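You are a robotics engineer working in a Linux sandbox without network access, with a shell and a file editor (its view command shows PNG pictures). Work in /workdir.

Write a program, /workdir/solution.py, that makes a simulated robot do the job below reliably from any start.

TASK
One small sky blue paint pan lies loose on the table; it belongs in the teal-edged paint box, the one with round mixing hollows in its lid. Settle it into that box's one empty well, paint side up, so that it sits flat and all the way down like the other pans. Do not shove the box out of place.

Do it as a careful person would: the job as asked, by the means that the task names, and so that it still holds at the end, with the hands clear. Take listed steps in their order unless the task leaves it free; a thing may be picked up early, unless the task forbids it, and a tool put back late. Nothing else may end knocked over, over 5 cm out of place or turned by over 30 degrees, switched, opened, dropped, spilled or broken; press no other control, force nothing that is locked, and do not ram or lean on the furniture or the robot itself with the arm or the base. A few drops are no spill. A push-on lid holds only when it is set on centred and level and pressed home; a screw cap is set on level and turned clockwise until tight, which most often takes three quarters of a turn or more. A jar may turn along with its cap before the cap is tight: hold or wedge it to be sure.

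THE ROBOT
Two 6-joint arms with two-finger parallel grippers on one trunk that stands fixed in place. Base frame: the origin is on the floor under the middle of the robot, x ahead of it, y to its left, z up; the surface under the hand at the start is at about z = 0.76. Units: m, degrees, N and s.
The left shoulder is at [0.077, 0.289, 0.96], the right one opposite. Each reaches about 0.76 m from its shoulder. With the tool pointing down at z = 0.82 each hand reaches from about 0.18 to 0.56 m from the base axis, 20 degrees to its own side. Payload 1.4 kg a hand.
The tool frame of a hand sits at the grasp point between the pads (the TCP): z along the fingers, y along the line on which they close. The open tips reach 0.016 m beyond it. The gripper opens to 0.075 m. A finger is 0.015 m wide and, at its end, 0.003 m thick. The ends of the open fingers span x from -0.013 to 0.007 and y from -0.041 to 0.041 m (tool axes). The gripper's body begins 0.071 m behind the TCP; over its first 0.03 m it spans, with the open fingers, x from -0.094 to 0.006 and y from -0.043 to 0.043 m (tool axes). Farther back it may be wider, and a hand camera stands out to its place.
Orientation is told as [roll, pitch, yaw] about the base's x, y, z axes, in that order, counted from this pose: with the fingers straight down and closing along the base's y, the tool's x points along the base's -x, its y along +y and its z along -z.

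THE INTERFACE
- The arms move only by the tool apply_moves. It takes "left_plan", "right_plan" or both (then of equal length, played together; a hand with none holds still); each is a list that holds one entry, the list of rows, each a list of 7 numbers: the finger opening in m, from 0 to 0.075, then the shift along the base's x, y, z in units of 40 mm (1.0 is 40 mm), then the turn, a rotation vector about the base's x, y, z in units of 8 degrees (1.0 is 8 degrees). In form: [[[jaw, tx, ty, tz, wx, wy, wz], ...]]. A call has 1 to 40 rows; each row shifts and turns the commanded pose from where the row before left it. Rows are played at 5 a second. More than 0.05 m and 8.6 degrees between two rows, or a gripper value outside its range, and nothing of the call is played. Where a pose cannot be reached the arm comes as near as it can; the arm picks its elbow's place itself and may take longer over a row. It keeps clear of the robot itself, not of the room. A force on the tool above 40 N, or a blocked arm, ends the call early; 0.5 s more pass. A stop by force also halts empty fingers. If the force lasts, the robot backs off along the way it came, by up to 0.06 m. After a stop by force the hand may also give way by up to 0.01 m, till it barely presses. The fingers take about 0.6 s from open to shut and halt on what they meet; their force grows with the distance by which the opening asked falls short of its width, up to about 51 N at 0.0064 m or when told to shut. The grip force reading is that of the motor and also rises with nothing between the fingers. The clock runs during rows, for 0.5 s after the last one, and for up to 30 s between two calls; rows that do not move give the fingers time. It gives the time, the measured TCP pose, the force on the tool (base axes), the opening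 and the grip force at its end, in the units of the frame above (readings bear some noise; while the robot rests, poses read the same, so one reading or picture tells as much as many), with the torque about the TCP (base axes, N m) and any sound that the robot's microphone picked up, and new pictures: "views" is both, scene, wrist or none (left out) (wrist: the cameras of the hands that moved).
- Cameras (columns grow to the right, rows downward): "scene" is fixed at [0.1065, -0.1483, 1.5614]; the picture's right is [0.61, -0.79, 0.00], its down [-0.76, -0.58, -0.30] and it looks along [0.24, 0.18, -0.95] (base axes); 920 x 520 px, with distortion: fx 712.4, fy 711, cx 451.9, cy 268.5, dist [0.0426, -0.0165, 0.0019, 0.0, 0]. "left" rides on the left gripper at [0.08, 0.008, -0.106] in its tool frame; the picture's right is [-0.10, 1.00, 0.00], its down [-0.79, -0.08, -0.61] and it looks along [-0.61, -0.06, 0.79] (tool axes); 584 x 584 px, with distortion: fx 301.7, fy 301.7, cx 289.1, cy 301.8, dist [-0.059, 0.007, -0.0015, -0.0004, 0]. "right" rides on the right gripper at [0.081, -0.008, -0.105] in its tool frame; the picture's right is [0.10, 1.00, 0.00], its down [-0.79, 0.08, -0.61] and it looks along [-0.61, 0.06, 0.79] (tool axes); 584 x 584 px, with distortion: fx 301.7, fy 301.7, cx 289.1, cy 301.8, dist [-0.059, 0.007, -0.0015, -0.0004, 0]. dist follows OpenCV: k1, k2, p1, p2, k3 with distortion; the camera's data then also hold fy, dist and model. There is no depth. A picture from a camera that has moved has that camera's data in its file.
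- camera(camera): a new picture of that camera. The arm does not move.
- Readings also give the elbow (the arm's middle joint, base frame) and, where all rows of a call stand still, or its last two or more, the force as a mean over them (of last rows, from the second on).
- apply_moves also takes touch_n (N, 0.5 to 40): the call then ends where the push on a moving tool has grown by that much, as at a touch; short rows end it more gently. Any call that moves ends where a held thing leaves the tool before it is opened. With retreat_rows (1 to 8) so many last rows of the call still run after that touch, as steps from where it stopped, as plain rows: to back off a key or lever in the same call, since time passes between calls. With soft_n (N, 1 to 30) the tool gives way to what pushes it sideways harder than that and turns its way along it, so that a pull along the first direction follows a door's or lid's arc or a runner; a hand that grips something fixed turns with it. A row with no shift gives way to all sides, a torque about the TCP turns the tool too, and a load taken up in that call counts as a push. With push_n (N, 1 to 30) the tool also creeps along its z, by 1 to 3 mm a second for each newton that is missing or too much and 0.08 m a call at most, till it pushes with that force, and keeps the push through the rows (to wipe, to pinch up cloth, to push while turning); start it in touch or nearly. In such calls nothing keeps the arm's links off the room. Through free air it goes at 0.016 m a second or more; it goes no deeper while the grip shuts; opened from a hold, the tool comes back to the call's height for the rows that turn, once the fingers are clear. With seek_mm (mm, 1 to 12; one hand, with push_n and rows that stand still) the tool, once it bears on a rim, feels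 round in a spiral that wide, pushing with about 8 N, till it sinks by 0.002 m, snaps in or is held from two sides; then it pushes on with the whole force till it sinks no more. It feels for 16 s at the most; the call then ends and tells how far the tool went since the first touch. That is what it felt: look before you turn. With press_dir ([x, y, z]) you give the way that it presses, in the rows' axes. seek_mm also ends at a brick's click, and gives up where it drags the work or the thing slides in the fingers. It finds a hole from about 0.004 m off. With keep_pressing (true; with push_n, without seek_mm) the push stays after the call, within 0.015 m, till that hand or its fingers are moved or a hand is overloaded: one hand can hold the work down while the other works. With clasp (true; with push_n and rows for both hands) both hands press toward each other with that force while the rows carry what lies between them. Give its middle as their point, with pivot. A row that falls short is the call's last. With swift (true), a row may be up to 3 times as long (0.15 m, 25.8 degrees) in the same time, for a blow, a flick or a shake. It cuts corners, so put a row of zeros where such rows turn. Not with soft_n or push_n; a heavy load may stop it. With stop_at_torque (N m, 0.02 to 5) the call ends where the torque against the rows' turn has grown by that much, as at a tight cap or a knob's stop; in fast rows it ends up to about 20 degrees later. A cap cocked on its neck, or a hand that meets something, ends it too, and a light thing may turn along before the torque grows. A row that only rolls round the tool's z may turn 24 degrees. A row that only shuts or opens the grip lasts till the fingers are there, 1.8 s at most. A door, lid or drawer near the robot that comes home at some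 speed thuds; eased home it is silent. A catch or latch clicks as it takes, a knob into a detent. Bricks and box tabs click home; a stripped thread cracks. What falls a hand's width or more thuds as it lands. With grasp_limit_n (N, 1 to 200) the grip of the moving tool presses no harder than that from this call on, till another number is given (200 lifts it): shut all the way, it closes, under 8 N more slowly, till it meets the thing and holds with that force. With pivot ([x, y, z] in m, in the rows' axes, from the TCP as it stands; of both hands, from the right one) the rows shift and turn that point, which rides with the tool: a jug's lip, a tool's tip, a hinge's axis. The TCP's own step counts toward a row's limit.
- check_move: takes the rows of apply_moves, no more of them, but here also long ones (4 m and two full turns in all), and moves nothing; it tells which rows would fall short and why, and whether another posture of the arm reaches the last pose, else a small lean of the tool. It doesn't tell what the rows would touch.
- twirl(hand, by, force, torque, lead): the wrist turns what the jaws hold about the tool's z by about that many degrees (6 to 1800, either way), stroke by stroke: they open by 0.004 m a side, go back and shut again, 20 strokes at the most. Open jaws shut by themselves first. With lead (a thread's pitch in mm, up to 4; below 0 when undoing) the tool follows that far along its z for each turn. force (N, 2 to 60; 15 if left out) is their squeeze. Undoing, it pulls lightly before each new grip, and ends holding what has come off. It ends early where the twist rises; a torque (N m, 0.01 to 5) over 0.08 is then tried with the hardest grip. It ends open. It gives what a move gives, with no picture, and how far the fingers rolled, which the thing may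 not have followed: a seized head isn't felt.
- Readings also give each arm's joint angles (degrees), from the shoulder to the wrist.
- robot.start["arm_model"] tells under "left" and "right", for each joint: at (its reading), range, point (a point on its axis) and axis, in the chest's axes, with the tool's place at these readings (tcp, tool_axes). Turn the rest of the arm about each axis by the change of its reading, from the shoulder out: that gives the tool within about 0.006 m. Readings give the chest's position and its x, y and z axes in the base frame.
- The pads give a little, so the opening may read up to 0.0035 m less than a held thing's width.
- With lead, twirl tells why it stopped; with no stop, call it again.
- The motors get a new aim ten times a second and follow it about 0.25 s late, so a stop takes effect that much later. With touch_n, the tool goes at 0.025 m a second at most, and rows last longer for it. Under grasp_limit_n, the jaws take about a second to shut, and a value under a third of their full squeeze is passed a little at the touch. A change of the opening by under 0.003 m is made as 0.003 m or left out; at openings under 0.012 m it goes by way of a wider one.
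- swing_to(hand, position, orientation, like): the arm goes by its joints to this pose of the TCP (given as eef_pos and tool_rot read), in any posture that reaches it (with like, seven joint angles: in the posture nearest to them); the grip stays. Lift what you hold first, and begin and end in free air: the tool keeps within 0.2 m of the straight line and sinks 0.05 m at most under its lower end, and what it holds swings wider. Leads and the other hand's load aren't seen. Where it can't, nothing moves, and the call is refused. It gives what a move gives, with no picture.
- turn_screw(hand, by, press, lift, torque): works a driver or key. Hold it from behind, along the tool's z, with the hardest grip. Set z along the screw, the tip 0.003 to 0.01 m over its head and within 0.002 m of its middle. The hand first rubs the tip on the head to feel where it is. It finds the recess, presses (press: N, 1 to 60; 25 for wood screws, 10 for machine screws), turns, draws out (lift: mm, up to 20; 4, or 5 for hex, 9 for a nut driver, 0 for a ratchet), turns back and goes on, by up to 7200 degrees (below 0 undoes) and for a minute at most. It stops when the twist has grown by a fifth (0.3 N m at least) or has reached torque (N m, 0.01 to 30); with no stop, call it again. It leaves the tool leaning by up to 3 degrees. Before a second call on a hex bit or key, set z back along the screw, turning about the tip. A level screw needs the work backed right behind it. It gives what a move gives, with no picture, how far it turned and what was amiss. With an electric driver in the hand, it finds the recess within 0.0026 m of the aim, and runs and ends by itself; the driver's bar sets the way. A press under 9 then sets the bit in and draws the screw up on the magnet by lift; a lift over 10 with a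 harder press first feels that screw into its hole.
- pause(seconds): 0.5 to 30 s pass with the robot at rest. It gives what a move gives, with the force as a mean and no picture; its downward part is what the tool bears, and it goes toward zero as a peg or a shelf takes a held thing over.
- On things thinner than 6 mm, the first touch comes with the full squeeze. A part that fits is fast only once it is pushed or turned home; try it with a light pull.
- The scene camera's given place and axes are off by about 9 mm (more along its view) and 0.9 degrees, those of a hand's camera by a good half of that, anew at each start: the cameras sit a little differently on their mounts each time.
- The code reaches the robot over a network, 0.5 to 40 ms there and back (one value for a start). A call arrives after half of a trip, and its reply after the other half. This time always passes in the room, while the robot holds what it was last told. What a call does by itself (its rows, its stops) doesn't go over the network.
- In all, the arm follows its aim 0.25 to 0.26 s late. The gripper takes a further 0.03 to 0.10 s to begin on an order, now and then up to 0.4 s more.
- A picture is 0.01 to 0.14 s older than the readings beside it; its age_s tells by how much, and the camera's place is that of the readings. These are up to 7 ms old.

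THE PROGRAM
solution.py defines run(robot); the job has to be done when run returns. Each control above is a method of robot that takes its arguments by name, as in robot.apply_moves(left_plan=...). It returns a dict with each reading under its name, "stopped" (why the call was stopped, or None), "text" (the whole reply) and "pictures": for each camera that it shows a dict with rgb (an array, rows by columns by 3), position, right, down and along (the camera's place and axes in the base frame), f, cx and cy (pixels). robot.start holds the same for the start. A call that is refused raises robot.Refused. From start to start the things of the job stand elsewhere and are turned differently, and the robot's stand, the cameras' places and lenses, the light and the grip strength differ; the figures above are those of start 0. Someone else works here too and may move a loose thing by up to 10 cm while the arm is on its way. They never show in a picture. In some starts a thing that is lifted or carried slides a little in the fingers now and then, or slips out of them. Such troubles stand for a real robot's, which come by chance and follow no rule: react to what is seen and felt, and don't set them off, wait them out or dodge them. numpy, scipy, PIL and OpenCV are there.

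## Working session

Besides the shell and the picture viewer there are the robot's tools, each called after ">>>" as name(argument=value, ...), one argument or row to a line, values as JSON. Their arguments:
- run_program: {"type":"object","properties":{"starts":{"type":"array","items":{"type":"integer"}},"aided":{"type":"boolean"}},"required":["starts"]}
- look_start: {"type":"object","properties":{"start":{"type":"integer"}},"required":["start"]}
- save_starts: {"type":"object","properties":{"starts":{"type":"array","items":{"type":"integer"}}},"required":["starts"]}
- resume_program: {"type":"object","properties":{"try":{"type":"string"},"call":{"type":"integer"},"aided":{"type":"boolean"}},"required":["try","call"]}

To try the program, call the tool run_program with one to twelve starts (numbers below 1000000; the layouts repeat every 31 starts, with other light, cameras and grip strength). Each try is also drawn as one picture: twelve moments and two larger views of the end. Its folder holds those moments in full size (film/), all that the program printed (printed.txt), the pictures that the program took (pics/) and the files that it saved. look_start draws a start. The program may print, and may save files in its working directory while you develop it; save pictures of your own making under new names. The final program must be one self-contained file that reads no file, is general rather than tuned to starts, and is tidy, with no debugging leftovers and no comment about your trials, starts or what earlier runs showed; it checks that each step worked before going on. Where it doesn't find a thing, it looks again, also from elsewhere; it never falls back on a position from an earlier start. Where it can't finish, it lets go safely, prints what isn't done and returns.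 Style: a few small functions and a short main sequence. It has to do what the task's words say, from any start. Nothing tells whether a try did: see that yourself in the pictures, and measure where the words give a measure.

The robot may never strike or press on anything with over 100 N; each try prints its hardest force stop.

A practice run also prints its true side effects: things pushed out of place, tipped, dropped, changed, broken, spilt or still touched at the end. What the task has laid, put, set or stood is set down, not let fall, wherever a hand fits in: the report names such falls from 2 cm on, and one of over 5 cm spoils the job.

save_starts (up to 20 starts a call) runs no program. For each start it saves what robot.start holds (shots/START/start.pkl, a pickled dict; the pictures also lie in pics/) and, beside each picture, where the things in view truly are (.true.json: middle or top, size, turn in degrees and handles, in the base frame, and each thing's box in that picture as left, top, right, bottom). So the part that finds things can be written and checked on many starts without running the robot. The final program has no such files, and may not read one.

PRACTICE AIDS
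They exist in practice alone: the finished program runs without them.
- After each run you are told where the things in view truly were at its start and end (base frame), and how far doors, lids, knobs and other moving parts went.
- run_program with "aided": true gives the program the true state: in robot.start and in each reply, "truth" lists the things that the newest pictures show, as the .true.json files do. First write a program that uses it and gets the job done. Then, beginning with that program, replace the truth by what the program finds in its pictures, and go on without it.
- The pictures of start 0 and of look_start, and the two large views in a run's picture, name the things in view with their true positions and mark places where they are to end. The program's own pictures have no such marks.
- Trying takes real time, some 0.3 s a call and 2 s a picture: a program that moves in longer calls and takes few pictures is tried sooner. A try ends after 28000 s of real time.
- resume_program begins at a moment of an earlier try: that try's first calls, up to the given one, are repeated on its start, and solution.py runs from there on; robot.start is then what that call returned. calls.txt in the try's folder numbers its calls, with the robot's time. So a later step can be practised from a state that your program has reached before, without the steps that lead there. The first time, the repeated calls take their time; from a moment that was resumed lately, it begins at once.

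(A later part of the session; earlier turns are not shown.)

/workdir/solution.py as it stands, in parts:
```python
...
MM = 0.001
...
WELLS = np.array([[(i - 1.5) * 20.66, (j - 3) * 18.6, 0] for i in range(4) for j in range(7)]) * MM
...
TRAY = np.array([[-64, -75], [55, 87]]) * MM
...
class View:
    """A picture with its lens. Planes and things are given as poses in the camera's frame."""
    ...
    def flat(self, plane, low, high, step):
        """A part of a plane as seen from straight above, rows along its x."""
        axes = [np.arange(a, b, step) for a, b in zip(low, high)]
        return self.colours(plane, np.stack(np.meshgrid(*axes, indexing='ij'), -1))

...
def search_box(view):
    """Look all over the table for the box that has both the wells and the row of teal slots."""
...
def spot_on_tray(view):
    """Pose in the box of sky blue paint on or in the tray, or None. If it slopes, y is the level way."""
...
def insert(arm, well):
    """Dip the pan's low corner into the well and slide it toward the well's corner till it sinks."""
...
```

>>> run_program(
  starts=[173,174,175,176,177,178,180,181,183,184],
)

```text
start 173: the program ran to its end; ended at 238 s after 99 calls; force stops 0; side effects: none; picture: runs/023_start173/film.png
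truly, at the start (base frame, m): used sky blue paint pan middle [0.476, 0.145, 0.764], turned -38.0 degrees; sky blue well of the used paint box top [0.296, -0.049, 0.771], turned -90.0 degrees; used sepia paint pan middle [0.275, -0.105, 0.775], turned -90.0 degrees; used olive paint pan middle [0.275, -0.086, 0.775], turned -90.0 degrees; used slate paint pan middle [0.275, -0.123, 0.775], turned -90.0 degrees; used mint green paint pan middle [0.296, -0.105, 0.775], turned -90.0 degrees; used umber paint pan middle [0.275, -0.068, 0.775], turned -90.0 degrees; used black paint pan middle [0.275, -0.142, 0.775], turned -90.0 degrees; used turquoise paint pan middle [0.296, -0.086, 0.775], turned -90.0 degrees; used cobalt paint pan middle [0.296, -0.123, 0.775], turned -90.0 degrees; used indigo paint pan middle [0.296, -0.068, 0.775], turned -90.0 degrees; used deep green paint pan middle [0.296, -0.142, 0.775], turned -90.0 degrees; used sap green paint pan middle [0.275, -0.049, 0.775], turned -90.0 degrees; used brick red paint pan middle [0.316, -0.105, 0.775], turned -90.0 degrees; used crimson paint pan middle [0.316, -0.086, 0.775], turned -90.0 degrees; used scarlet paint pan middle [0.316, -0.123, 0.775], turned -90.0 degrees
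truly, at the end (base frame, m): used sky blue paint pan middle [0.295, -0.05, 0.775], turned -89.0 degrees; sky blue well of the used paint box top [0.295, -0.051, 0.771], turned -90.0 degrees; eraser middle [0.3, -0.5, 0.766], turned 90.0 degrees; used black paint pan middle [0.274, -0.143, 0.775], turned -90.0 degrees; used deep green paint pan middle [0.295, -0.143, 0.775], turned -90.0 degrees; used violet paint pan middle [0.316, -0.143, 0.775], turned -90.0 degrees; used apricot paint pan middle [0.337, -0.143, 0.775], turned -90.0 degrees; used slate paint pan middle [0.274, -0.125, 0.775], turned -90.0 degrees; used cobalt paint pan middle [0.295, -0.125, 0.775], turned -90.0 degrees; used scarlet paint pan middle [0.316, -0.125, 0.775], turned -90.0 degrees; mixing saucer middle [0.475, -0.29, 0.77], turned 90.0 degrees; used coral paint pan middle [0.336, -0.124, 0.775], turned -90.0 degrees; used sepia paint pan middle [0.274, -0.106, 0.775], turned -89.0 degrees; used mint green paint pan middle [0.295, -0.106, 0.775], turned -90.0 degrees; used brick red paint pan middle [0.316, -0.106, 0.775], turned -90.0 degrees; used ochre paint pan middle [0.336, -0.106, 0.775], turned -90.0 degrees
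truly, parts that move: used paint box lid turns from 0 (shut) to 185 (open) degrees: 183.9 at the start, 183.9 to 183.9 on the way, 183.9 at the end
The pan sits flush in its well.

start 174: the program ran to its end; ended at 414 s after 230 calls; force stops 0; side effects: none; picture: runs/023_start174/film.png
truly, at the start (base frame, m): used sky blue paint pan middle [0.244, 0.153, 0.764], turned -109.0 degrees; sky blue well of the used paint box top [0.296, -0.049, 0.771], turned -90.0 degrees; used sap green paint pan middle [0.275, -0.049, 0.775], turned -90.0 degrees; used umber paint pan middle [0.275, -0.067, 0.775], turned -90.0 degrees; used sienna paint pan middle [0.275, -0.03, 0.775], turned -90.0 degrees; used indigo paint pan middle [0.296, -0.067, 0.775], turned -90.0 degrees; used olive paint pan middle [0.275, -0.086, 0.775], turned -90.0 degrees; used teal paint pan middle [0.296, -0.03, 0.775], turned -90.0 degrees; used turquoise paint pan middle [0.296, -0.086, 0.775], turned -90.0 degrees; used vermilion paint pan middle [0.316, -0.049, 0.775], turned -90.0 degrees; used magenta paint pan middle [0.316, -0.067, 0.775], turned -90.0 degrees; used rose red paint pan middle [0.316, -0.03, 0.775], turned -90.0 degrees; used sepia paint pan middle [0.275, -0.105, 0.775], turned -90.0 degrees; used crimson paint pan middle [0.316, -0.086, 0.775], turned -90.0 degrees; used mint green paint pan middle [0.296, -0.105, 0.775], turned -90.0 degrees; used paint box middle [0.3, -0.08, 0.771], turned -90.0 degrees
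truly, at the end (base frame, m): used sky blue paint pan middle [0.295, -0.049, 0.775], turned -89.0 degrees; sky blue well of the used paint box top [0.295, -0.049, 0.771], turned -90.0 degrees; eraser middle [0.3, -0.5, 0.766], turned 90.0 degrees; used black paint pan middle [0.275, -0.142, 0.775], turned -90.0 degrees; used deep green paint pan middle [0.295, -0.142, 0.775], turned -90.0 degrees; used violet paint pan middle [0.316, -0.142, 0.775], turned -90.0 degrees; used apricot paint pan middle [0.337, -0.142, 0.775], turned -90.0 degrees; used slate paint pan middle [0.275, -0.124, 0.775], turned -90.0 degrees; used cobalt paint pan middle [0.295, -0.124, 0.775], turned -90.0 degrees; used scarlet paint pan middle [0.316, -0.124, 0.775], turned -90.0 degrees; mixing saucer middle [0.475, -0.29, 0.77], turned 90.0 degrees; used coral paint pan middle [0.337, -0.123, 0.775], turned -90.0 degrees; used sepia paint pan middle [0.275, -0.105, 0.775], turned -90.0 degrees; used mint green paint pan middle [0.295, -0.105, 0.775], turned -90.0 degrees; used brick red paint pan middle [0.316, -0.105, 0.775], turned -90.0 degrees; used ochre paint pan middle [0.337, -0.105, 0.775], turned -90.0 degrees
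truly, parts that move: used paint box lid turns from 0 (shut) to 185 (open) degrees: 183.9 at the start, 183.9 to 184.3 on the way, 184.3 at the end
The job is not done: the loose pan was not found.

start 175: the program ran to its end; ended at 140 s after 65 calls; force stops 0; side effects: none; picture: runs/023_start175/film.png
truly, at the start (base frame, m): used sky blue paint pan middle [0.35, -0.022, 0.764], turned -157.0 degrees; sky blue well of the used paint box top [0.296, -0.099, 0.771], turned -90.0 degrees; used apricot paint pan middle [0.337, -0.192, 0.775], turned -90.0 degrees; used violet paint pan middle [0.316, -0.192, 0.775], turned -90.0 degrees; used deep green paint pan middle [0.296, -0.192, 0.775], turned -90.0 degrees; used coral paint pan middle [0.337, -0.173, 0.775], turned -90.0 degrees; used scarlet paint pan middle [0.316, -0.173, 0.775], turned -90.0 degrees; used cobalt paint pan middle [0.296, -0.173, 0.775], turned -90.0 degrees; used black paint pan middle [0.275, -0.192, 0.775], turned -90.0 degrees; used ochre paint pan middle [0.337, -0.155, 0.775], turned -90.0 degrees; used brick red paint pan middle [0.316, -0.155, 0.775], turned -90.0 degrees; used slate paint pan middle [0.275, -0.173, 0.775], turned -90.0 degrees; used mint green paint pan middle [0.296, -0.155, 0.775], turned -90.0 degrees; used orange paint pan middle [0.337, -0.136, 0.775], turned -90.0 degrees; used crimson paint pan middle [0.316, -0.136, 0.775], turned -90.0 degrees; used sepia paint pan middle [0.275, -0.155, 0.775], turned -90.0 degrees
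truly, at the end (base frame, m): used sky blue paint pan middle [0.295, -0.1, 0.775], turned 90.0 degrees; sky blue well of the used paint box top [0.295, -0.099, 0.771], turned -90.0 degrees; used black paint pan middle [0.275, -0.192, 0.775], turned -90.0 degrees; used deep green paint pan middle [0.295, -0.192, 0.775], turned -90.0 degrees; used violet paint pan middle [0.316, -0.192, 0.775], turned -90.0 degrees; used apricot paint pan middle [0.337, -0.192, 0.775], turned -90.0 degrees; used slate paint pan middle [0.274, -0.174, 0.775], turned -90.0 degrees; used cobalt paint pan middle [0.295, -0.174, 0.775], turned -90.0 degrees; used scarlet paint pan middle [0.316, -0.173, 0.775], turned -90.0 degrees; used coral paint pan middle [0.337, -0.173, 0.775], turned -90.0 degrees; used sepia paint pan middle [0.274, -0.155, 0.775], turned -90.0 degrees; used mint green paint pan middle [0.295, -0.155, 0.775], turned -90.0 degrees; used brick red paint pan middle [0.316, -0.155, 0.775], turned -90.0 degrees; used ochre paint pan middle [0.337, -0.155, 0.775], turned -90.0 degrees; used olive paint pan middle [0.274, -0.136, 0.775], turned -90.0 degrees; used turquoise paint pan middle [0.295, -0.136, 0.775], turned -90.0 degrees
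truly, parts that move: used paint box lid turns from 0 (shut) to 185 (open) degrees: 183.9 at the start, 183.9 to 183.9 on the way, 183.9 at the end
The pan sits flush in its well.

start 176: the program ran to its end; ended at 133 s after 62 calls; force stops 0; side effects: none; picture: runs/023_start176/film.png
truly, at the start (base frame, m): used sky blue paint pan middle [0.403, -0.011, 0.764], turned -32.0 degrees; sky blue well of the used paint box top [0.296, -0.099, 0.771], turned -90.0 degrees; used apricot paint pan middle [0.337, -0.192, 0.775], turned -90.0 degrees; used coral paint pan middle [0.337, -0.173, 0.775], turned -90.0 degrees; used violet paint pan middle [0.316, -0.192, 0.775], turned -90.0 degrees; used ochre paint pan middle [0.337, -0.155, 0.775], turned -90.0 degrees; used scarlet paint pan middle [0.316, -0.173, 0.775], turned -90.0 degrees; used brick red paint pan middle [0.316, -0.155, 0.775], turned -90.0 degrees; used orange paint pan middle [0.337, -0.136, 0.775], turned -90.0 degrees; used deep green paint pan middle [0.296, -0.192, 0.775], turned -90.0 degrees; used cobalt paint pan middle [0.296, -0.173, 0.775], turned -90.0 degrees; used crimson paint pan middle [0.316, -0.136, 0.775], turned -90.0 degrees; used mint green paint pan middle [0.296, -0.155, 0.775], turned -90.0 degrees; used lemon yellow paint pan middle [0.337, -0.118, 0.775], turned -90.0 degrees; used turquoise paint pan middle [0.296, -0.136, 0.775], turned -90.0 degrees; used black paint pan middle [0.275, -0.192, 0.775], turned -90.0 degrees
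truly, at the end (base frame, m): used sky blue paint pan middle [0.295, -0.099, 0.775], turned -89.0 degrees; sky blue well of the used paint box top [0.295, -0.099, 0.771], turned -90.0 degrees; used black paint pan middle [0.275, -0.192, 0.775], turned -90.0 degrees; used deep green paint pan middle [0.295, -0.192, 0.775], turned -90.0 degrees; used violet paint pan middle [0.316, -0.192, 0.775], turned -90.0 degrees; used apricot paint pan middle [0.337, -0.192, 0.775], turned -90.0 degrees; used slate paint pan middle [0.275, -0.174, 0.775], turned -90.0 degrees; used cobalt paint pan middle [0.295, -0.174, 0.775], turned -90.0 degrees; used scarlet paint pan middle [0.316, -0.174, 0.775], turned -90.0 degrees; used coral paint pan middle [0.337, -0.174, 0.775], turned -90.0 degrees; used sepia paint pan middle [0.274, -0.155, 0.775], turned -90.0 degrees; used mint green paint pan middle [0.295, -0.155, 0.775], turned -90.0 degrees; used brick red paint pan middle [0.316, -0.155, 0.775], turned -90.0 degrees; used ochre paint pan middle [0.337, -0.155, 0.775], turned -90.0 degrees; used olive paint pan middle [0.274, -0.137, 0.775], turned -90.0 degrees; used turquoise paint pan middle [0.295, -0.137, 0.775], turned -90.0 degrees
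truly, parts that move: used paint box lid turns from 0 (shut) to 185 (open) degrees: 183.9 at the start, 183.9 to 183.9 on the way, 183.9 at the end
The pan sits flush in its well.

start 177: the program ran to its end; ended at 193 s after 84 calls; force stops 0; side effects: none; picture: runs/023_start177/film.png
truly, at the start (base frame, m): used sky blue paint pan middle [0.334, 0.033, 0.764], turned 94.0 degrees; sky blue well of the used paint box top [0.296, -0.099, 0.771], turned -90.0 degrees; used slate paint pan middle [0.275, -0.173, 0.775], turned -90.0 degrees; used cobalt paint pan middle [0.296, -0.173, 0.775], turned -90.0 degrees; used black paint pan middle [0.275, -0.192, 0.775], turned -90.0 degrees; used sepia paint pan middle [0.275, -0.155, 0.775], turned -90.0 degrees; used deep green paint pan middle [0.296, -0.192, 0.775], turned -90.0 degrees; used mint green paint pan middle [0.296, -0.155, 0.775], turned -90.0 degrees; used scarlet paint pan middle [0.316, -0.173, 0.775], turned -90.0 degrees; used violet paint pan middle [0.316, -0.192, 0.775], turned -90.0 degrees; used brick red paint pan middle [0.316, -0.155, 0.775], turned -90.0 degrees; used olive paint pan middle [0.275, -0.136, 0.775], turned -90.0 degrees; used turquoise paint pan middle [0.296, -0.136, 0.775], turned -90.0 degrees; used crimson paint pan middle [0.316, -0.136, 0.775], turned -90.0 degrees; used coral paint pan middle [0.337, -0.173, 0.775], turned -90.0 degrees; used apricot paint pan middle [0.337, -0.192, 0.775], turned -90.0 degrees
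truly, at the end (base frame, m): used sky blue paint pan middle [0.295, -0.099, 0.775], turned 88.0 degrees; sky blue well of the used paint box top [0.295, -0.099, 0.771], turned -90.0 degrees; used black paint pan middle [0.275, -0.192, 0.775], turned -90.0 degrees; used deep green paint pan middle [0.295, -0.192, 0.775], turned -90.0 degrees; used violet paint pan middle [0.316, -0.192, 0.775], turned -90.0 degrees; used apricot paint pan middle [0.337, -0.192, 0.775], turned -90.0 degrees; used slate paint pan middle [0.275, -0.173, 0.775], turned -90.0 degrees; used cobalt paint pan middle [0.295, -0.173, 0.775], turned -90.0 degrees; used scarlet paint pan middle [0.316, -0.173, 0.775], turned -90.0 degrees; used coral paint pan middle [0.337, -0.173, 0.775], turned -90.0 degrees; used sepia paint pan middle [0.275, -0.155, 0.775], turned -90.0 degrees; used mint green paint pan middle [0.295, -0.155, 0.775], turned -90.0 degrees; used brick red paint pan middle [0.316, -0.155, 0.775], turned -90.0 degrees; used ochre paint pan middle [0.337, -0.155, 0.775], turned -90.0 degrees; used olive paint pan middle [0.275, -0.136, 0.775], turned -90.0 degrees; used turquoise paint pan middle [0.295, -0.136, 0.775], turned -90.0 degrees
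truly, parts that move: used paint box lid turns from 0 (shut) to 185 (open) degrees: 183.9 at the start, 183.9 to 183.9 on the way, 183.9 at the end
The pan sits flush in its well.

start 178: the program ran to its end; ended at 225 s after 96 calls; force stops 0; side effects: none; picture: runs/023_start178/film.png
truly, at the start (base frame, m): used sky blue paint pan middle [0.473, 0.064, 0.764], turned -49.0 degrees; sky blue well of the used paint box top [0.296, -0.099, 0.771], turned -90.0 degrees; used crimson paint pan middle [0.316, -0.136, 0.775], turned -90.0 degrees; used turquoise paint pan middle [0.296, -0.136, 0.775], turned -90.0 degrees; used brick red paint pan middle [0.316, -0.155, 0.775], turned -90.0 degrees; used mint green paint pan middle [0.296, -0.155, 0.775], turned -90.0 degrees; used magenta paint pan middle [0.316, -0.118, 0.775], turned -90.0 degrees; used indigo paint pan middle [0.296, -0.118, 0.775], turned -90.0 degrees; used orange paint pan middle [0.337, -0.136, 0.775], turned -90.0 degrees; used olive paint pan middle [0.275, -0.136, 0.775], turned -90.0 degrees; used ochre paint pan middle [0.337, -0.155, 0.775], turned -90.0 degrees; used sepia paint pan middle [0.275, -0.155, 0.775], turned -90.0 degrees; used lemon yellow paint pan middle [0.337, -0.118, 0.775], turned -90.0 degrees; used umber paint pan middle [0.275, -0.118, 0.775], turned -90.0 degrees; used scarlet paint pan middle [0.316, -0.173, 0.775], turned -90.0 degrees; used cobalt paint pan middle [0.296, -0.173, 0.775], turned -90.0 degrees
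truly, at the end (base frame, m): used sky blue paint pan middle [0.295, -0.099, 0.775], turned -89.0 degrees; sky blue well of the used paint box top [0.295, -0.099, 0.771], turned -90.0 degrees; used black paint pan middle [0.274, -0.192, 0.775], turned -90.0 degrees; used deep green paint pan middle [0.295, -0.192, 0.775], turned -90.0 degrees; used violet paint pan middle [0.316, -0.192, 0.775], turned -90.0 degrees; used apricot paint pan middle [0.337, -0.192, 0.775], turned -90.0 degrees; used slate paint pan middle [0.274, -0.173, 0.775], turned -90.0 degrees; used cobalt paint pan middle [0.295, -0.173, 0.775], turned -90.0 degrees; used scarlet paint pan middle [0.316, -0.173, 0.775], turned -90.0 degrees; used coral paint pan middle [0.337, -0.173, 0.775], turned -90.0 degrees; used sepia paint pan middle [0.274, -0.155, 0.775], turned -90.0 degrees; used mint green paint pan middle [0.295, -0.155, 0.775], turned -90.0 degrees; used brick red paint pan middle [0.316, -0.155, 0.775], turned -90.0 degrees; used ochre paint pan middle [0.337, -0.155, 0.775], turned -90.0 degrees; used olive paint pan middle [0.274, -0.136, 0.775], turned -90.0 degrees; used turquoise paint pan middle [0.295, -0.136, 0.775], turned -90.0 degrees
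truly, parts that move: used paint box lid turns from 0 (shut) to 185 (open) degrees: 183.9 at the start, 183.9 to 183.9 on the way, 183.9 at the end
The pan sits flush in its well.

start 180: the program ran to its end; ended at 232 s after 101 calls; force stops 0; side effects: none; picture: runs/023_start180/film.png
truly, at the start (base frame, m): used sky blue paint pan middle [0.479, 0.116, 0.764], turned -10.0 degrees; sky blue well of the used paint box top [0.296, -0.099, 0.771], turned -90.0 degrees; used vermilion paint pan middle [0.316, -0.099, 0.775], turned -90.0 degrees; used magenta paint pan middle [0.316, -0.118, 0.775], turned -90.0 degrees; used deep yellow paint pan middle [0.337, -0.099, 0.775], turned -90.0 degrees; used lemon yellow paint pan middle [0.337, -0.118, 0.775], turned -90.0 degrees; used rose red paint pan middle [0.316, -0.08, 0.775], turned -90.0 degrees; used indigo paint pan middle [0.296, -0.118, 0.775], turned -90.0 degrees; used sand paint pan middle [0.337, -0.08, 0.775], turned -90.0 degrees; used crimson paint pan middle [0.316, -0.136, 0.775], turned -90.0 degrees; used teal paint pan middle [0.296, -0.08, 0.775], turned -90.0 degrees; used orange paint pan middle [0.337, -0.136, 0.775], turned -90.0 degrees; used turquoise paint pan middle [0.296, -0.136, 0.775], turned -90.0 degrees; used sap green paint pan middle [0.275, -0.099, 0.775], turned -90.0 degrees; used umber paint pan middle [0.275, -0.118, 0.775], turned -90.0 degrees; used brick red paint pan middle [0.316, -0.155, 0.775], turned -90.0 degrees
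truly, at the end (base frame, m): used sky blue paint pan middle [0.294, -0.099, 0.775], turned 90.0 degrees; sky blue well of the used paint box top [0.295, -0.099, 0.771], turned -90.0 degrees; used black paint pan middle [0.275, -0.192, 0.775], turned -90.0 degrees; used deep green paint pan middle [0.295, -0.192, 0.775], turned -90.0 degrees; used violet paint pan middle [0.316, -0.192, 0.775], turned -90.0 degrees; used apricot paint pan middle [0.337, -0.192, 0.775], turned -90.0 degrees; used slate paint pan middle [0.274, -0.174, 0.775], turned -90.0 degrees; used cobalt paint pan middle [0.295, -0.174, 0.775], turned -90.0 degrees; used scarlet paint pan middle [0.316, -0.173, 0.775], turned -90.0 degrees; used coral paint pan middle [0.337, -0.173, 0.775], turned -90.0 degrees; used sepia paint pan middle [0.274, -0.155, 0.775], turned -90.0 degrees; used mint green paint pan middle [0.295, -0.155, 0.775], turned -90.0 degrees; used brick red paint pan middle [0.316, -0.155, 0.775], turned -90.0 degrees; used ochre paint pan middle [0.337, -0.155, 0.775], turned -90.0 degrees; used olive paint pan middle [0.274, -0.136, 0.775], turned -90.0 degrees; used turquoise paint pan middle [0.295, -0.136, 0.775], turned -90.0 degrees
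truly, parts that move: used paint box lid turns from 0 (shut) to 185 (open) degrees: 183.9 at the start, 183.9 to 183.9 on the way, 183.9 at the end
The pan sits flush in its well.

start 181: the program ran to its end; ended at 210 s after 93 calls; force stops 0; side effects: none; picture: runs/023_start181/film.png
truly, at the start (base frame, m): used sky blue paint pan middle [0.321, 0.212, 0.764], turned -10.0 degrees; sky blue well of the used paint box top [0.296, -0.049, 0.771], turned -90.0 degrees; used sienna paint pan middle [0.275, -0.03, 0.775], turned -90.0 degrees; used teal paint pan middle [0.296, -0.03, 0.775], turned -90.0 degrees; used sap green paint pan middle [0.275, -0.049, 0.775], turned -90.0 degrees; used rose red paint pan middle [0.316, -0.03, 0.775], turned -90.0 degrees; used umber paint pan middle [0.275, -0.068, 0.775], turned -90.0 degrees; used vermilion paint pan middle [0.316, -0.049, 0.775], turned -90.0 degrees; used indigo paint pan middle [0.296, -0.068, 0.775], turned -90.0 degrees; used sand paint pan middle [0.337, -0.03, 0.775], turned -90.0 degrees; used magenta paint pan middle [0.316, -0.068, 0.775], turned -90.0 degrees; used olive paint pan middle [0.275, -0.086, 0.775], turned -90.0 degrees; used deep yellow paint pan middle [0.337, -0.049, 0.775], turned -90.0 degrees; used turquoise paint pan middle [0.296, -0.086, 0.775], turned -90.0 degrees; used lemon yellow paint pan middle [0.337, -0.068, 0.775], turned -90.0 degrees; used paint box middle [0.3, -0.08, 0.771], turned -90.0 degrees
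truly, at the end (base frame, m): used sky blue paint pan middle [0.295, -0.05, 0.775], turned 90.0 degrees; sky blue well of the used paint box top [0.295, -0.049, 0.771], turned -90.0 degrees; eraser middle [0.3, -0.5, 0.766], turned 90.0 degrees; used black paint pan middle [0.275, -0.142, 0.775], turned -90.0 degrees; used deep green paint pan middle [0.295, -0.142, 0.775], turned -90.0 degrees; used violet paint pan middle [0.316, -0.142, 0.775], turned -90.0 degrees; used apricot paint pan middle [0.337, -0.142, 0.775], turned -90.0 degrees; used slate paint pan middle [0.274, -0.124, 0.775], turned -90.0 degrees; used cobalt paint pan middle [0.295, -0.124, 0.775], turned -90.0 degrees; used scarlet paint pan middle [0.316, -0.124, 0.775], turned -90.0 degrees; mixing saucer middle [0.475, -0.29, 0.77], turned 90.0 degrees; used coral paint pan middle [0.337, -0.123, 0.775], turned -90.0 degrees; used sepia paint pan middle [0.274, -0.105, 0.775], turned -90.0 degrees; used mint green paint pan middle [0.295, -0.105, 0.775], turned -90.0 degrees; used brick red paint pan middle [0.316, -0.105, 0.775], turned -90.0 degrees; used ochre paint pan middle [0.337, -0.105, 0.775], turned -90.0 degrees
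truly, parts that move: used paint box lid turns from 0 (shut) to 185 (open) degrees: 183.9 at the start, 183.9 to 183.9 on the way, 183.9 at the end
The pan sits flush in its well.

start 183: the program ran to its end; ended at 133 s after 64 calls; force stops 0; side effects: none; picture: runs/023_start183/film.png
truly, at the start (base frame, m): used sky blue paint pan middle [0.281, 0.085, 0.764], turned -28.0 degrees; sky blue well of the used paint box top [0.296, -0.099, 0.771], turned -90.0 degrees; used crimson paint pan middle [0.316, -0.136, 0.775], turned -90.0 degrees; used magenta paint pan middle [0.316, -0.118, 0.775], turned -90.0 degrees; used turquoise paint pan middle [0.296, -0.136, 0.775], turned -90.0 degrees; used indigo paint pan middle [0.296, -0.118, 0.775], turned -90.0 degrees; used brick red paint pan middle [0.316, -0.155, 0.775], turned -90.0 degrees; used orange paint pan middle [0.337, -0.136, 0.775], turned -90.0 degrees; used lemon yellow paint pan middle [0.337, -0.118, 0.775], turned -90.0 degrees; used vermilion paint pan middle [0.316, -0.099, 0.775], turned -90.0 degrees; used mint green paint pan middle [0.296, -0.155, 0.775], turned -90.0 degrees; used olive paint pan middle [0.275, -0.136, 0.775], turned -90.0 degrees; used ochre paint pan middle [0.337, -0.155, 0.775], turned -90.0 degrees; used umber paint pan middle [0.275, -0.118, 0.775], turned -90.0 degrees; used deep yellow paint pan middle [0.337, -0.099, 0.775], turned -90.0 degrees; used sepia paint pan middle [0.275, -0.155, 0.775], turned -90.0 degrees
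truly, at the end (base frame, m): used sky blue paint pan middle [0.294, -0.1, 0.775], turned -88.0 degrees; sky blue well of the used paint box top [0.294, -0.099, 0.771], turned -90.0 degrees; used black paint pan middle [0.274, -0.192, 0.775], turned -90.0 degrees; used deep green paint pan middle [0.295, -0.192, 0.775], turned -90.0 degrees; used violet paint pan middle [0.316, -0.192, 0.775], turned -90.0 degrees; used apricot paint pan middle [0.336, -0.192, 0.775], turned -90.0 degrees; used slate paint pan middle [0.274, -0.174, 0.775], turned -90.0 degrees; used cobalt paint pan middle [0.295, -0.174, 0.775], turned -90.0 degrees; used scarlet paint pan middle [0.316, -0.174, 0.775], turned -90.0 degrees; used coral paint pan middle [0.336, -0.174, 0.775], turned -90.0 degrees; used sepia paint pan middle [0.274, -0.155, 0.775], turned -90.0 degrees; used mint green paint pan middle [0.295, -0.155, 0.775], turned -90.0 degrees; used brick red paint pan middle [0.315, -0.155, 0.775], turned -90.0 degrees; used ochre paint pan middle [0.336, -0.155, 0.775], turned -90.0 degrees; used olive paint pan middle [0.274, -0.137, 0.775], turned -90.0 degrees; used turquoise paint pan middle [0.295, -0.137, 0.775], turned -90.0 degrees
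truly, parts that move: used paint box lid turns from 0 (shut) to 185 (open) degrees: 183.9 at the start, 183.9 to 183.9 on the way, 183.9 at the end
The pan sits flush in its well.

start 184: the program ran to its end; ended at 232 s after 104 calls; force stops 0; side effects: none; picture: runs/023_start184/film.png
truly, at the start (base frame, m): used sky blue paint pan middle [0.411, 0.15, 0.764], turned -136.0 degrees; sky blue well of the used paint box top [0.296, -0.099, 0.771], turned -90.0 degrees; used sienna paint pan middle [0.275, -0.08, 0.775], turned -90.0 degrees; used sap green paint pan middle [0.275, -0.099, 0.775], turned -90.0 degrees; used teal paint pan middle [0.296, -0.08, 0.775], turned -90.0 degrees; used umber paint pan middle [0.275, -0.117, 0.775], turned -90.0 degrees; used rose red paint pan middle [0.316, -0.08, 0.775], turned -90.0 degrees; used indigo paint pan middle [0.296, -0.117, 0.775], turned -90.0 degrees; used vermilion paint pan middle [0.316, -0.099, 0.775], turned -90.0 degrees; used olive paint pan middle [0.275, -0.136, 0.775], turned -90.0 degrees; used magenta paint pan middle [0.316, -0.117, 0.775], turned -90.0 degrees; used sand paint pan middle [0.337, -0.08, 0.775], turned -90.0 degrees; used turquoise paint pan middle [0.296, -0.136, 0.775], turned -90.0 degrees; used deep yellow paint pan middle [0.337, -0.099, 0.775], turned -90.0 degrees; used crimson paint pan middle [0.316, -0.136, 0.775], turned -90.0 degrees; used paint box middle [0.3, -0.13, 0.771], turned -90.0 degrees
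truly, at the end (base frame, m): used sky blue paint pan middle [0.295, -0.098, 0.775], turned -90.0 degrees; sky blue well of the used paint box top [0.295, -0.099, 0.771], turned -90.0 degrees; used black paint pan middle [0.275, -0.192, 0.775], turned -90.0 degrees; used deep green paint pan middle [0.295, -0.192, 0.775], turned -90.0 degrees; used violet paint pan middle [0.316, -0.192, 0.775], turned -90.0 degrees; used apricot paint pan middle [0.337, -0.192, 0.775], turned -90.0 degrees; used slate paint pan middle [0.275, -0.173, 0.775], turned -90.0 degrees; used cobalt paint pan middle [0.295, -0.173, 0.775], turned -90.0 degrees; used scarlet paint pan middle [0.316, -0.173, 0.775], turned -90.0 degrees; used coral paint pan middle [0.337, -0.173, 0.775], turned -90.0 degrees; used sepia paint pan middle [0.275, -0.155, 0.775], turned -90.0 degrees; used mint green paint pan middle [0.295, -0.155, 0.775], turned -90.0 degrees; used brick red paint pan middle [0.316, -0.155, 0.775], turned -90.0 degrees; used ochre paint pan middle [0.337, -0.155, 0.775], turned -90.0 degrees; used olive paint pan middle [0.274, -0.136, 0.775], turned -90.0 degrees; used turquoise paint pan middle [0.295, -0.136, 0.775], turned -90.0 degrees
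truly, parts that move: used paint box lid turns from 0 (shut) to 185 (open) degrees: 183.9 at the start, 183.9 to 183.9 on the way, 183.9 at the end
The pan sits flush in its well.
```

View /workdir/runs/023_start174/film.png

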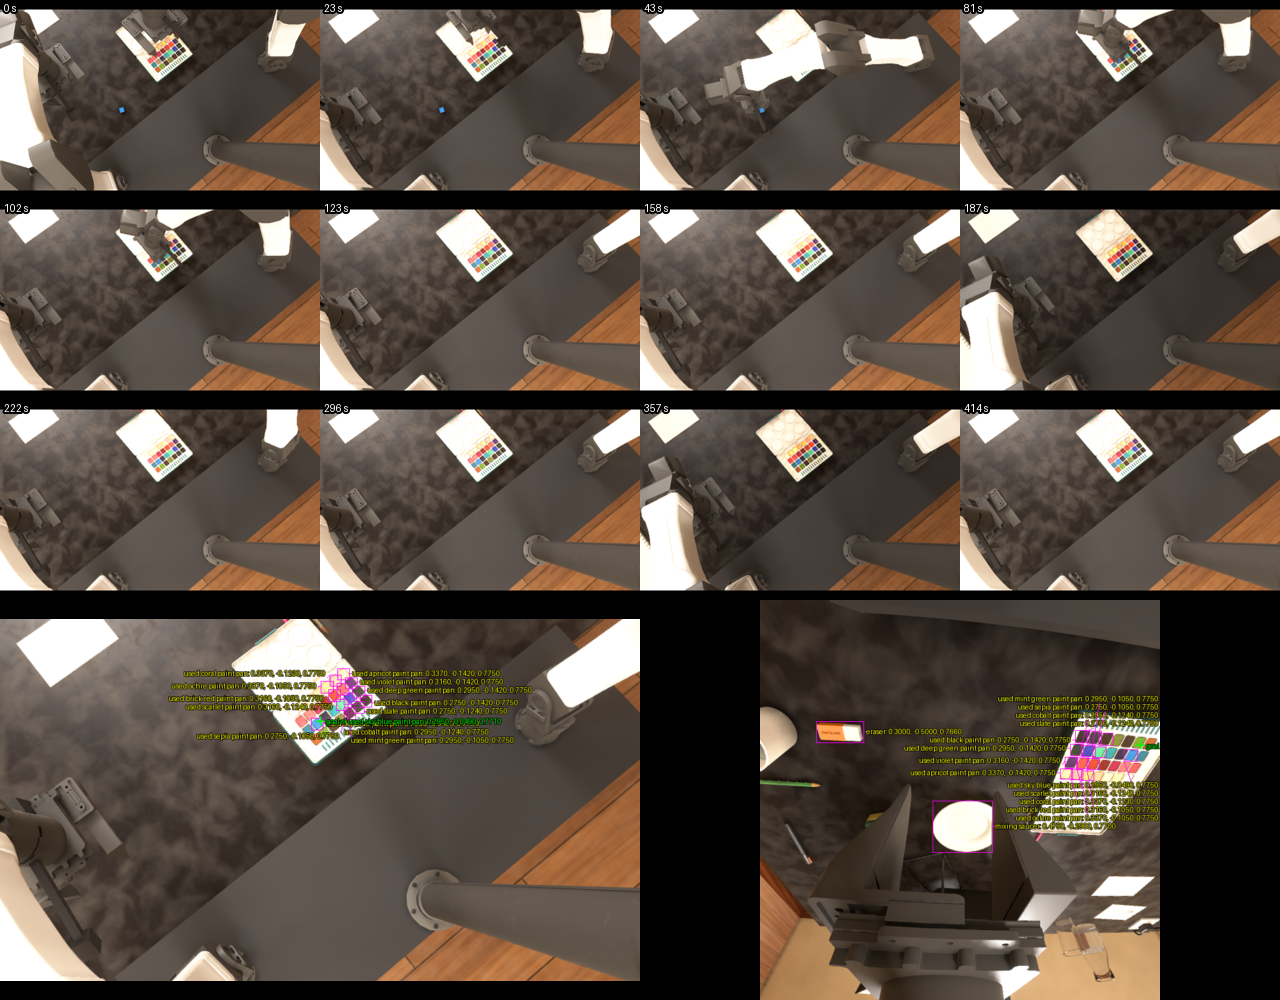

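```bash
cd /workdir && ls runs/023_start174/pics | grep png | tr '\n' ' '; sed -n '1,100p' runs/023_start174/calls.txt | tr '\n' ';' | cut -c1-2600; cat runs/023_start174/pics/000_right.json
```

```text
000_left.png 000_right.png 000_scene.png 003_right.png 006_right.png 008_right.png 011_right.png 013_right.png 015_right.png 018_right.png 021_right.png 023_right.png 027_scene.png 031_right.png 033_right.png 053_right.png 055_right.png 058_right.png 061_right.png 064_right.png 067_right.png 075_right.png 076_right.png 080_scene.png 082_right.png 084_right.png 087_right.png 089_right.png 093_left.png 095_left.png 098_left.png 100_left.png 105_right.png 106_right.png 110_scene.png 112_right.png 114_right.png 116_right.png 119_right.png 123_left.png 125_left.png 127_left.png 130_left.png 134_right.png 135_right.png 139_scene.png 141_right.png 143_right.png 145_right.png 148_right.png 151_left.png 153_left.png 156_left.png 158_left.png 163_right.png 164_right.png 167_scene.png 169_right.png 171_right.png 173_right.png 175_right.png 179_left.png 181_left.png 183_left.png 185_left.png 190_right.png 191_right.png 194_scene.png 196_right.png 198_right.png 200_right.png 202_right.png 206_left.png 208_left.png 210_left.png 212_left.png 217_right.png 218_right.png 221_scene.png 223_right.png 225_right.png 227_right.png 229_right.png 233_left.png 235_left.png 237_left.png 239_left.png 243_right.png 244_right.png 248_scene.png 250_right.png 252_right.png 254_right.png 256_right.png 259_left.png 262_left.png 264_left.png 266_left.png 1 2.1 s apply_moves;2 3.6 s apply_moves;3 4.4 s apply_moves;4 7.1 s apply_moves;5 7.9 s apply_moves;6 9.7 s apply_moves;7 10.5 s apply_moves;8 12.4 s apply_moves;9 13.1 s apply_moves;10 14.5 s apply_moves;11 15.2 s apply_moves;12 16.8 s apply_moves;13 17.5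 s apply_moves;14 19.0 s apply_moves;15 19.8 s apply_moves;16 20.9 s apply_moves;17 22.0 s apply_moves;18 22.7 s apply_moves;19 23.7 s apply_moves;20 27.0 s apply_moves;21 27.9 s apply_moves;22 27.9 s camera;23 29.4 s apply_moves;24 34.6 s apply_moves;25 35.3 s apply_moves;26 38.3 s apply_moves;27 39.0 s apply_moves;28 43.1 s apply_moves;29 49.1 s apply_moves;30 52.6 s apply_moves;31 56.1 s apply_moves;32 59.7 s apply_moves;33 63.8 s apply_moves;34 67.1 s apply_moves;35 70.5 s apply_moves;36 73.8 s apply_moves;37 75.7 s apply_moves;38 77.2 s apply_moves;39 80.8 s apply_moves;40 81.5 s apply_moves;41 85.2 s apply_moves;42 85.9 s apply_moves;43 90.3 s apply_moves;44 91.0 s apply_moves;45 95.6 s apply_moves;46 96.3 s apply_moves;47 100.9 s apply_moves;48 101.6 s apply_moves;49 105.1 s apply_moves;50 105.9 s apply_moves;51 108.5 s apply_moves;52 113.4 s apply_moves;53 114.3 s apply_moves;54 115.3 s apply_moves;55 116.6 s apply_moves;56 117.3 s apply_moves;57 118.3 s apply_moves;58 121.8 s apply_moves;59 122.7 s apply_moves;60 122.8 s camera;61 124.6 s apply_moves;62 125.3 s apply_moves;63 128.3 s apply_moves;64 129.0 s apply_moves;65 131.1 s apply_moves;66 131.9 s apply_moves;67 134.6 s apply_moves;68 135.3 s apply_moves;69 141.2 s apply_moves;70 142.7 s apply_moves;71 143.4 s apply_moves;72 146.3 s apply_moves;73 147.0 s apply_moves;74 149.9 s apply_moves;75 150.7 s apply_moves;76 154.5 s apply_moves;77 155.2 s apply_moves;78 157.9 s apply_moves;79 158.8 s apply_moves;80 161.8 s apply_moves;81 162.5 s apply_moves;82 163.5 s apply_moves;83 166.9 s apply_moves;84 167.8 s apply_moves;85 167.8 s camera;86 169.7 s apply_moves;87 170.5 s apply_moves;88 173.3 s apply_moves;89 174.0 s apply_moves;90 176.3 s apply_moves;91 177.0 s apply_moves;92 179.8 s apply_moves;93 180.5 s apply_moves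;94 185.2 s apply_moves;95 186.8 s apply_moves;96 187.5 s apply_moves;97 190.3 s apply_moves;98 191.0 s apply_moves;99 193.2 s apply_moves;100 194.0 s apply_moves;
{"position": [0.1896, -0.0604, 1.0907], "right": [-0.1027, 0.9947, -0.0029], "down": [0.7819, 0.0825, 0.618], "along": [0.615, 0.0613, -0.7862], "f": 301.7, "cx": 289.1, "cy": 301.8, "fy": 301.7, "dist": [-0.059, 0.007, -0.0015, -0.0004, 0], "model": "radial", "age_s": 0.038}
```

```bash
cd /workdir && cat > dev/tr.py <<'E'
import sys, json, glob, numpy as np, cv2
sys.path.insert(0,'/workdir')
import solution as S
from solution import *
from PIL import Image
def load(p):
    j=json.load(open(p[:-4]+'.json')); j['rgb']=np.array(Image.open(p).convert('RGB')); return View(j)
if __name__=='__main__':
    out=[]
    for p in sys.argv[1:]:
        v=load(p); v.box,m=search_box(v)
        step, low, high = 0.3 * MM, TRAY[0] - 12 * MM, TRAY[1] + 12 * MM
        rgb = cv2.GaussianBlur(v.flat(v.box, low, high, step), (0, 0), 1.5)
        w=np.percentile(rgb, 85, (0, 1))
        azure = np.diff(rgb / w).min(2)
        print(p,m,'white',w, spot_on_tray(v) is not None)
        for k,well in enumerate(WELLS):
            i,j=((well[:2]-low)/step).astype(int)
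            if 7<=k<14: print('  ',k,rgb[i-10:i+10,j-10:j+10].mean((0,1)).round(), azure[i-10:i+10,j-10:j+10].mean().round(3))
        out.append(np.hstack([cv2.resize(v.rgb,(477,477))[:rgb.shape[0]], rgb, np.dstack([(azure>0.18)*255]*3)]))
    Image.fromarray(np.uint8(np.vstack(out))).save('/tmp/a.png')
E
python3 dev/tr.py runs/023_start174/pics/075_right.png runs/023_start174/pics/105_right.png
```

```text
runs/023_start174/pics/075_right.png 42 white [254.5322  254.46745 254.22878] False
   7 [ 99. 113.  85.] -0.108
   8 [124. 130. 254.] 0.025
   9 [172. 254. 247.] -0.028
   10 [110. 254. 254.] 0.001
   11 [116. 106. 128.] -0.037
   12 [116. 240. 254.] 0.054
   13 [111. 223. 239.] 0.066
runs/023_start174/pics/105_right.png 42 white [254.5267  254.43488 254.18639] False
   7 [ 98. 114.  86.] -0.11
   8 [121. 128. 254.] 0.025
   9 [168. 254. 241.] -0.051
   10 [107. 254. 254.] 0.001
   11 [113. 103. 124.] -0.037
   12 [114. 236. 254.] 0.073
   13 [107. 217. 234.] 0.065
```

View /tmp/a.png

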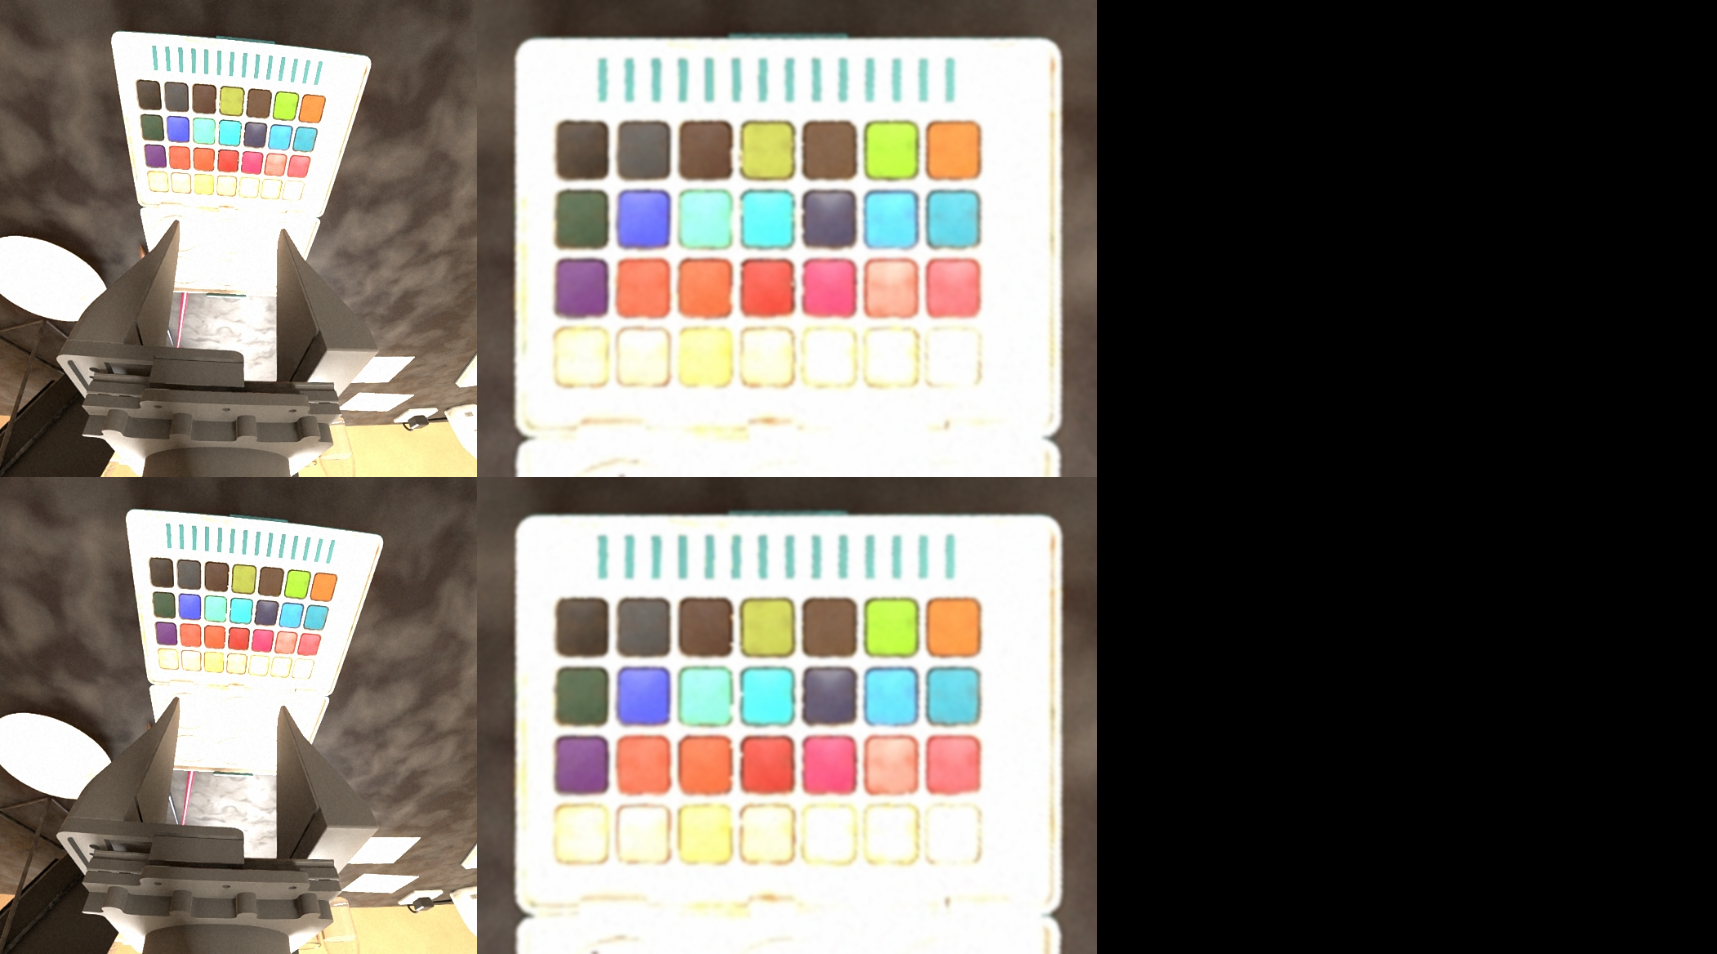

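```bash
cd /workdir && cat > dev/tr2.py <<'E'
import sys; sys.path.insert(0,'/workdir/dev')
from tr import *
from multiprocessing import Pool
import pickle
def one(d):
    res=[]
    for p in sorted(glob.glob(d+'/pics/*_right.png'))[1:60]:
        v=load(p)
        try: v.box,m=search_box(v)
        except Exception as e: print(p,e); continue
        if m<22: continue
        res.append((p,v.box,m))
    return d,res
if __name__=='__main__':
    cv2.setNumThreads(1)
    with Pool(4) as P: R=dict(P.map(one,sorted(glob.glob('runs/02[0-3]_*')+glob.glob('runs/016_*'))))
    pickle.dump(R,open('/tmp/boxes.pkl','wb'))
E
nproc; time OMP_NUM_THREADS=1 OPENBLAS_NUM_THREADS=1 timeout 560 python3 dev/tr2.py
```

```text
2
real	9m2.484s
user	15m5.119s
sys	2m11.767s
```

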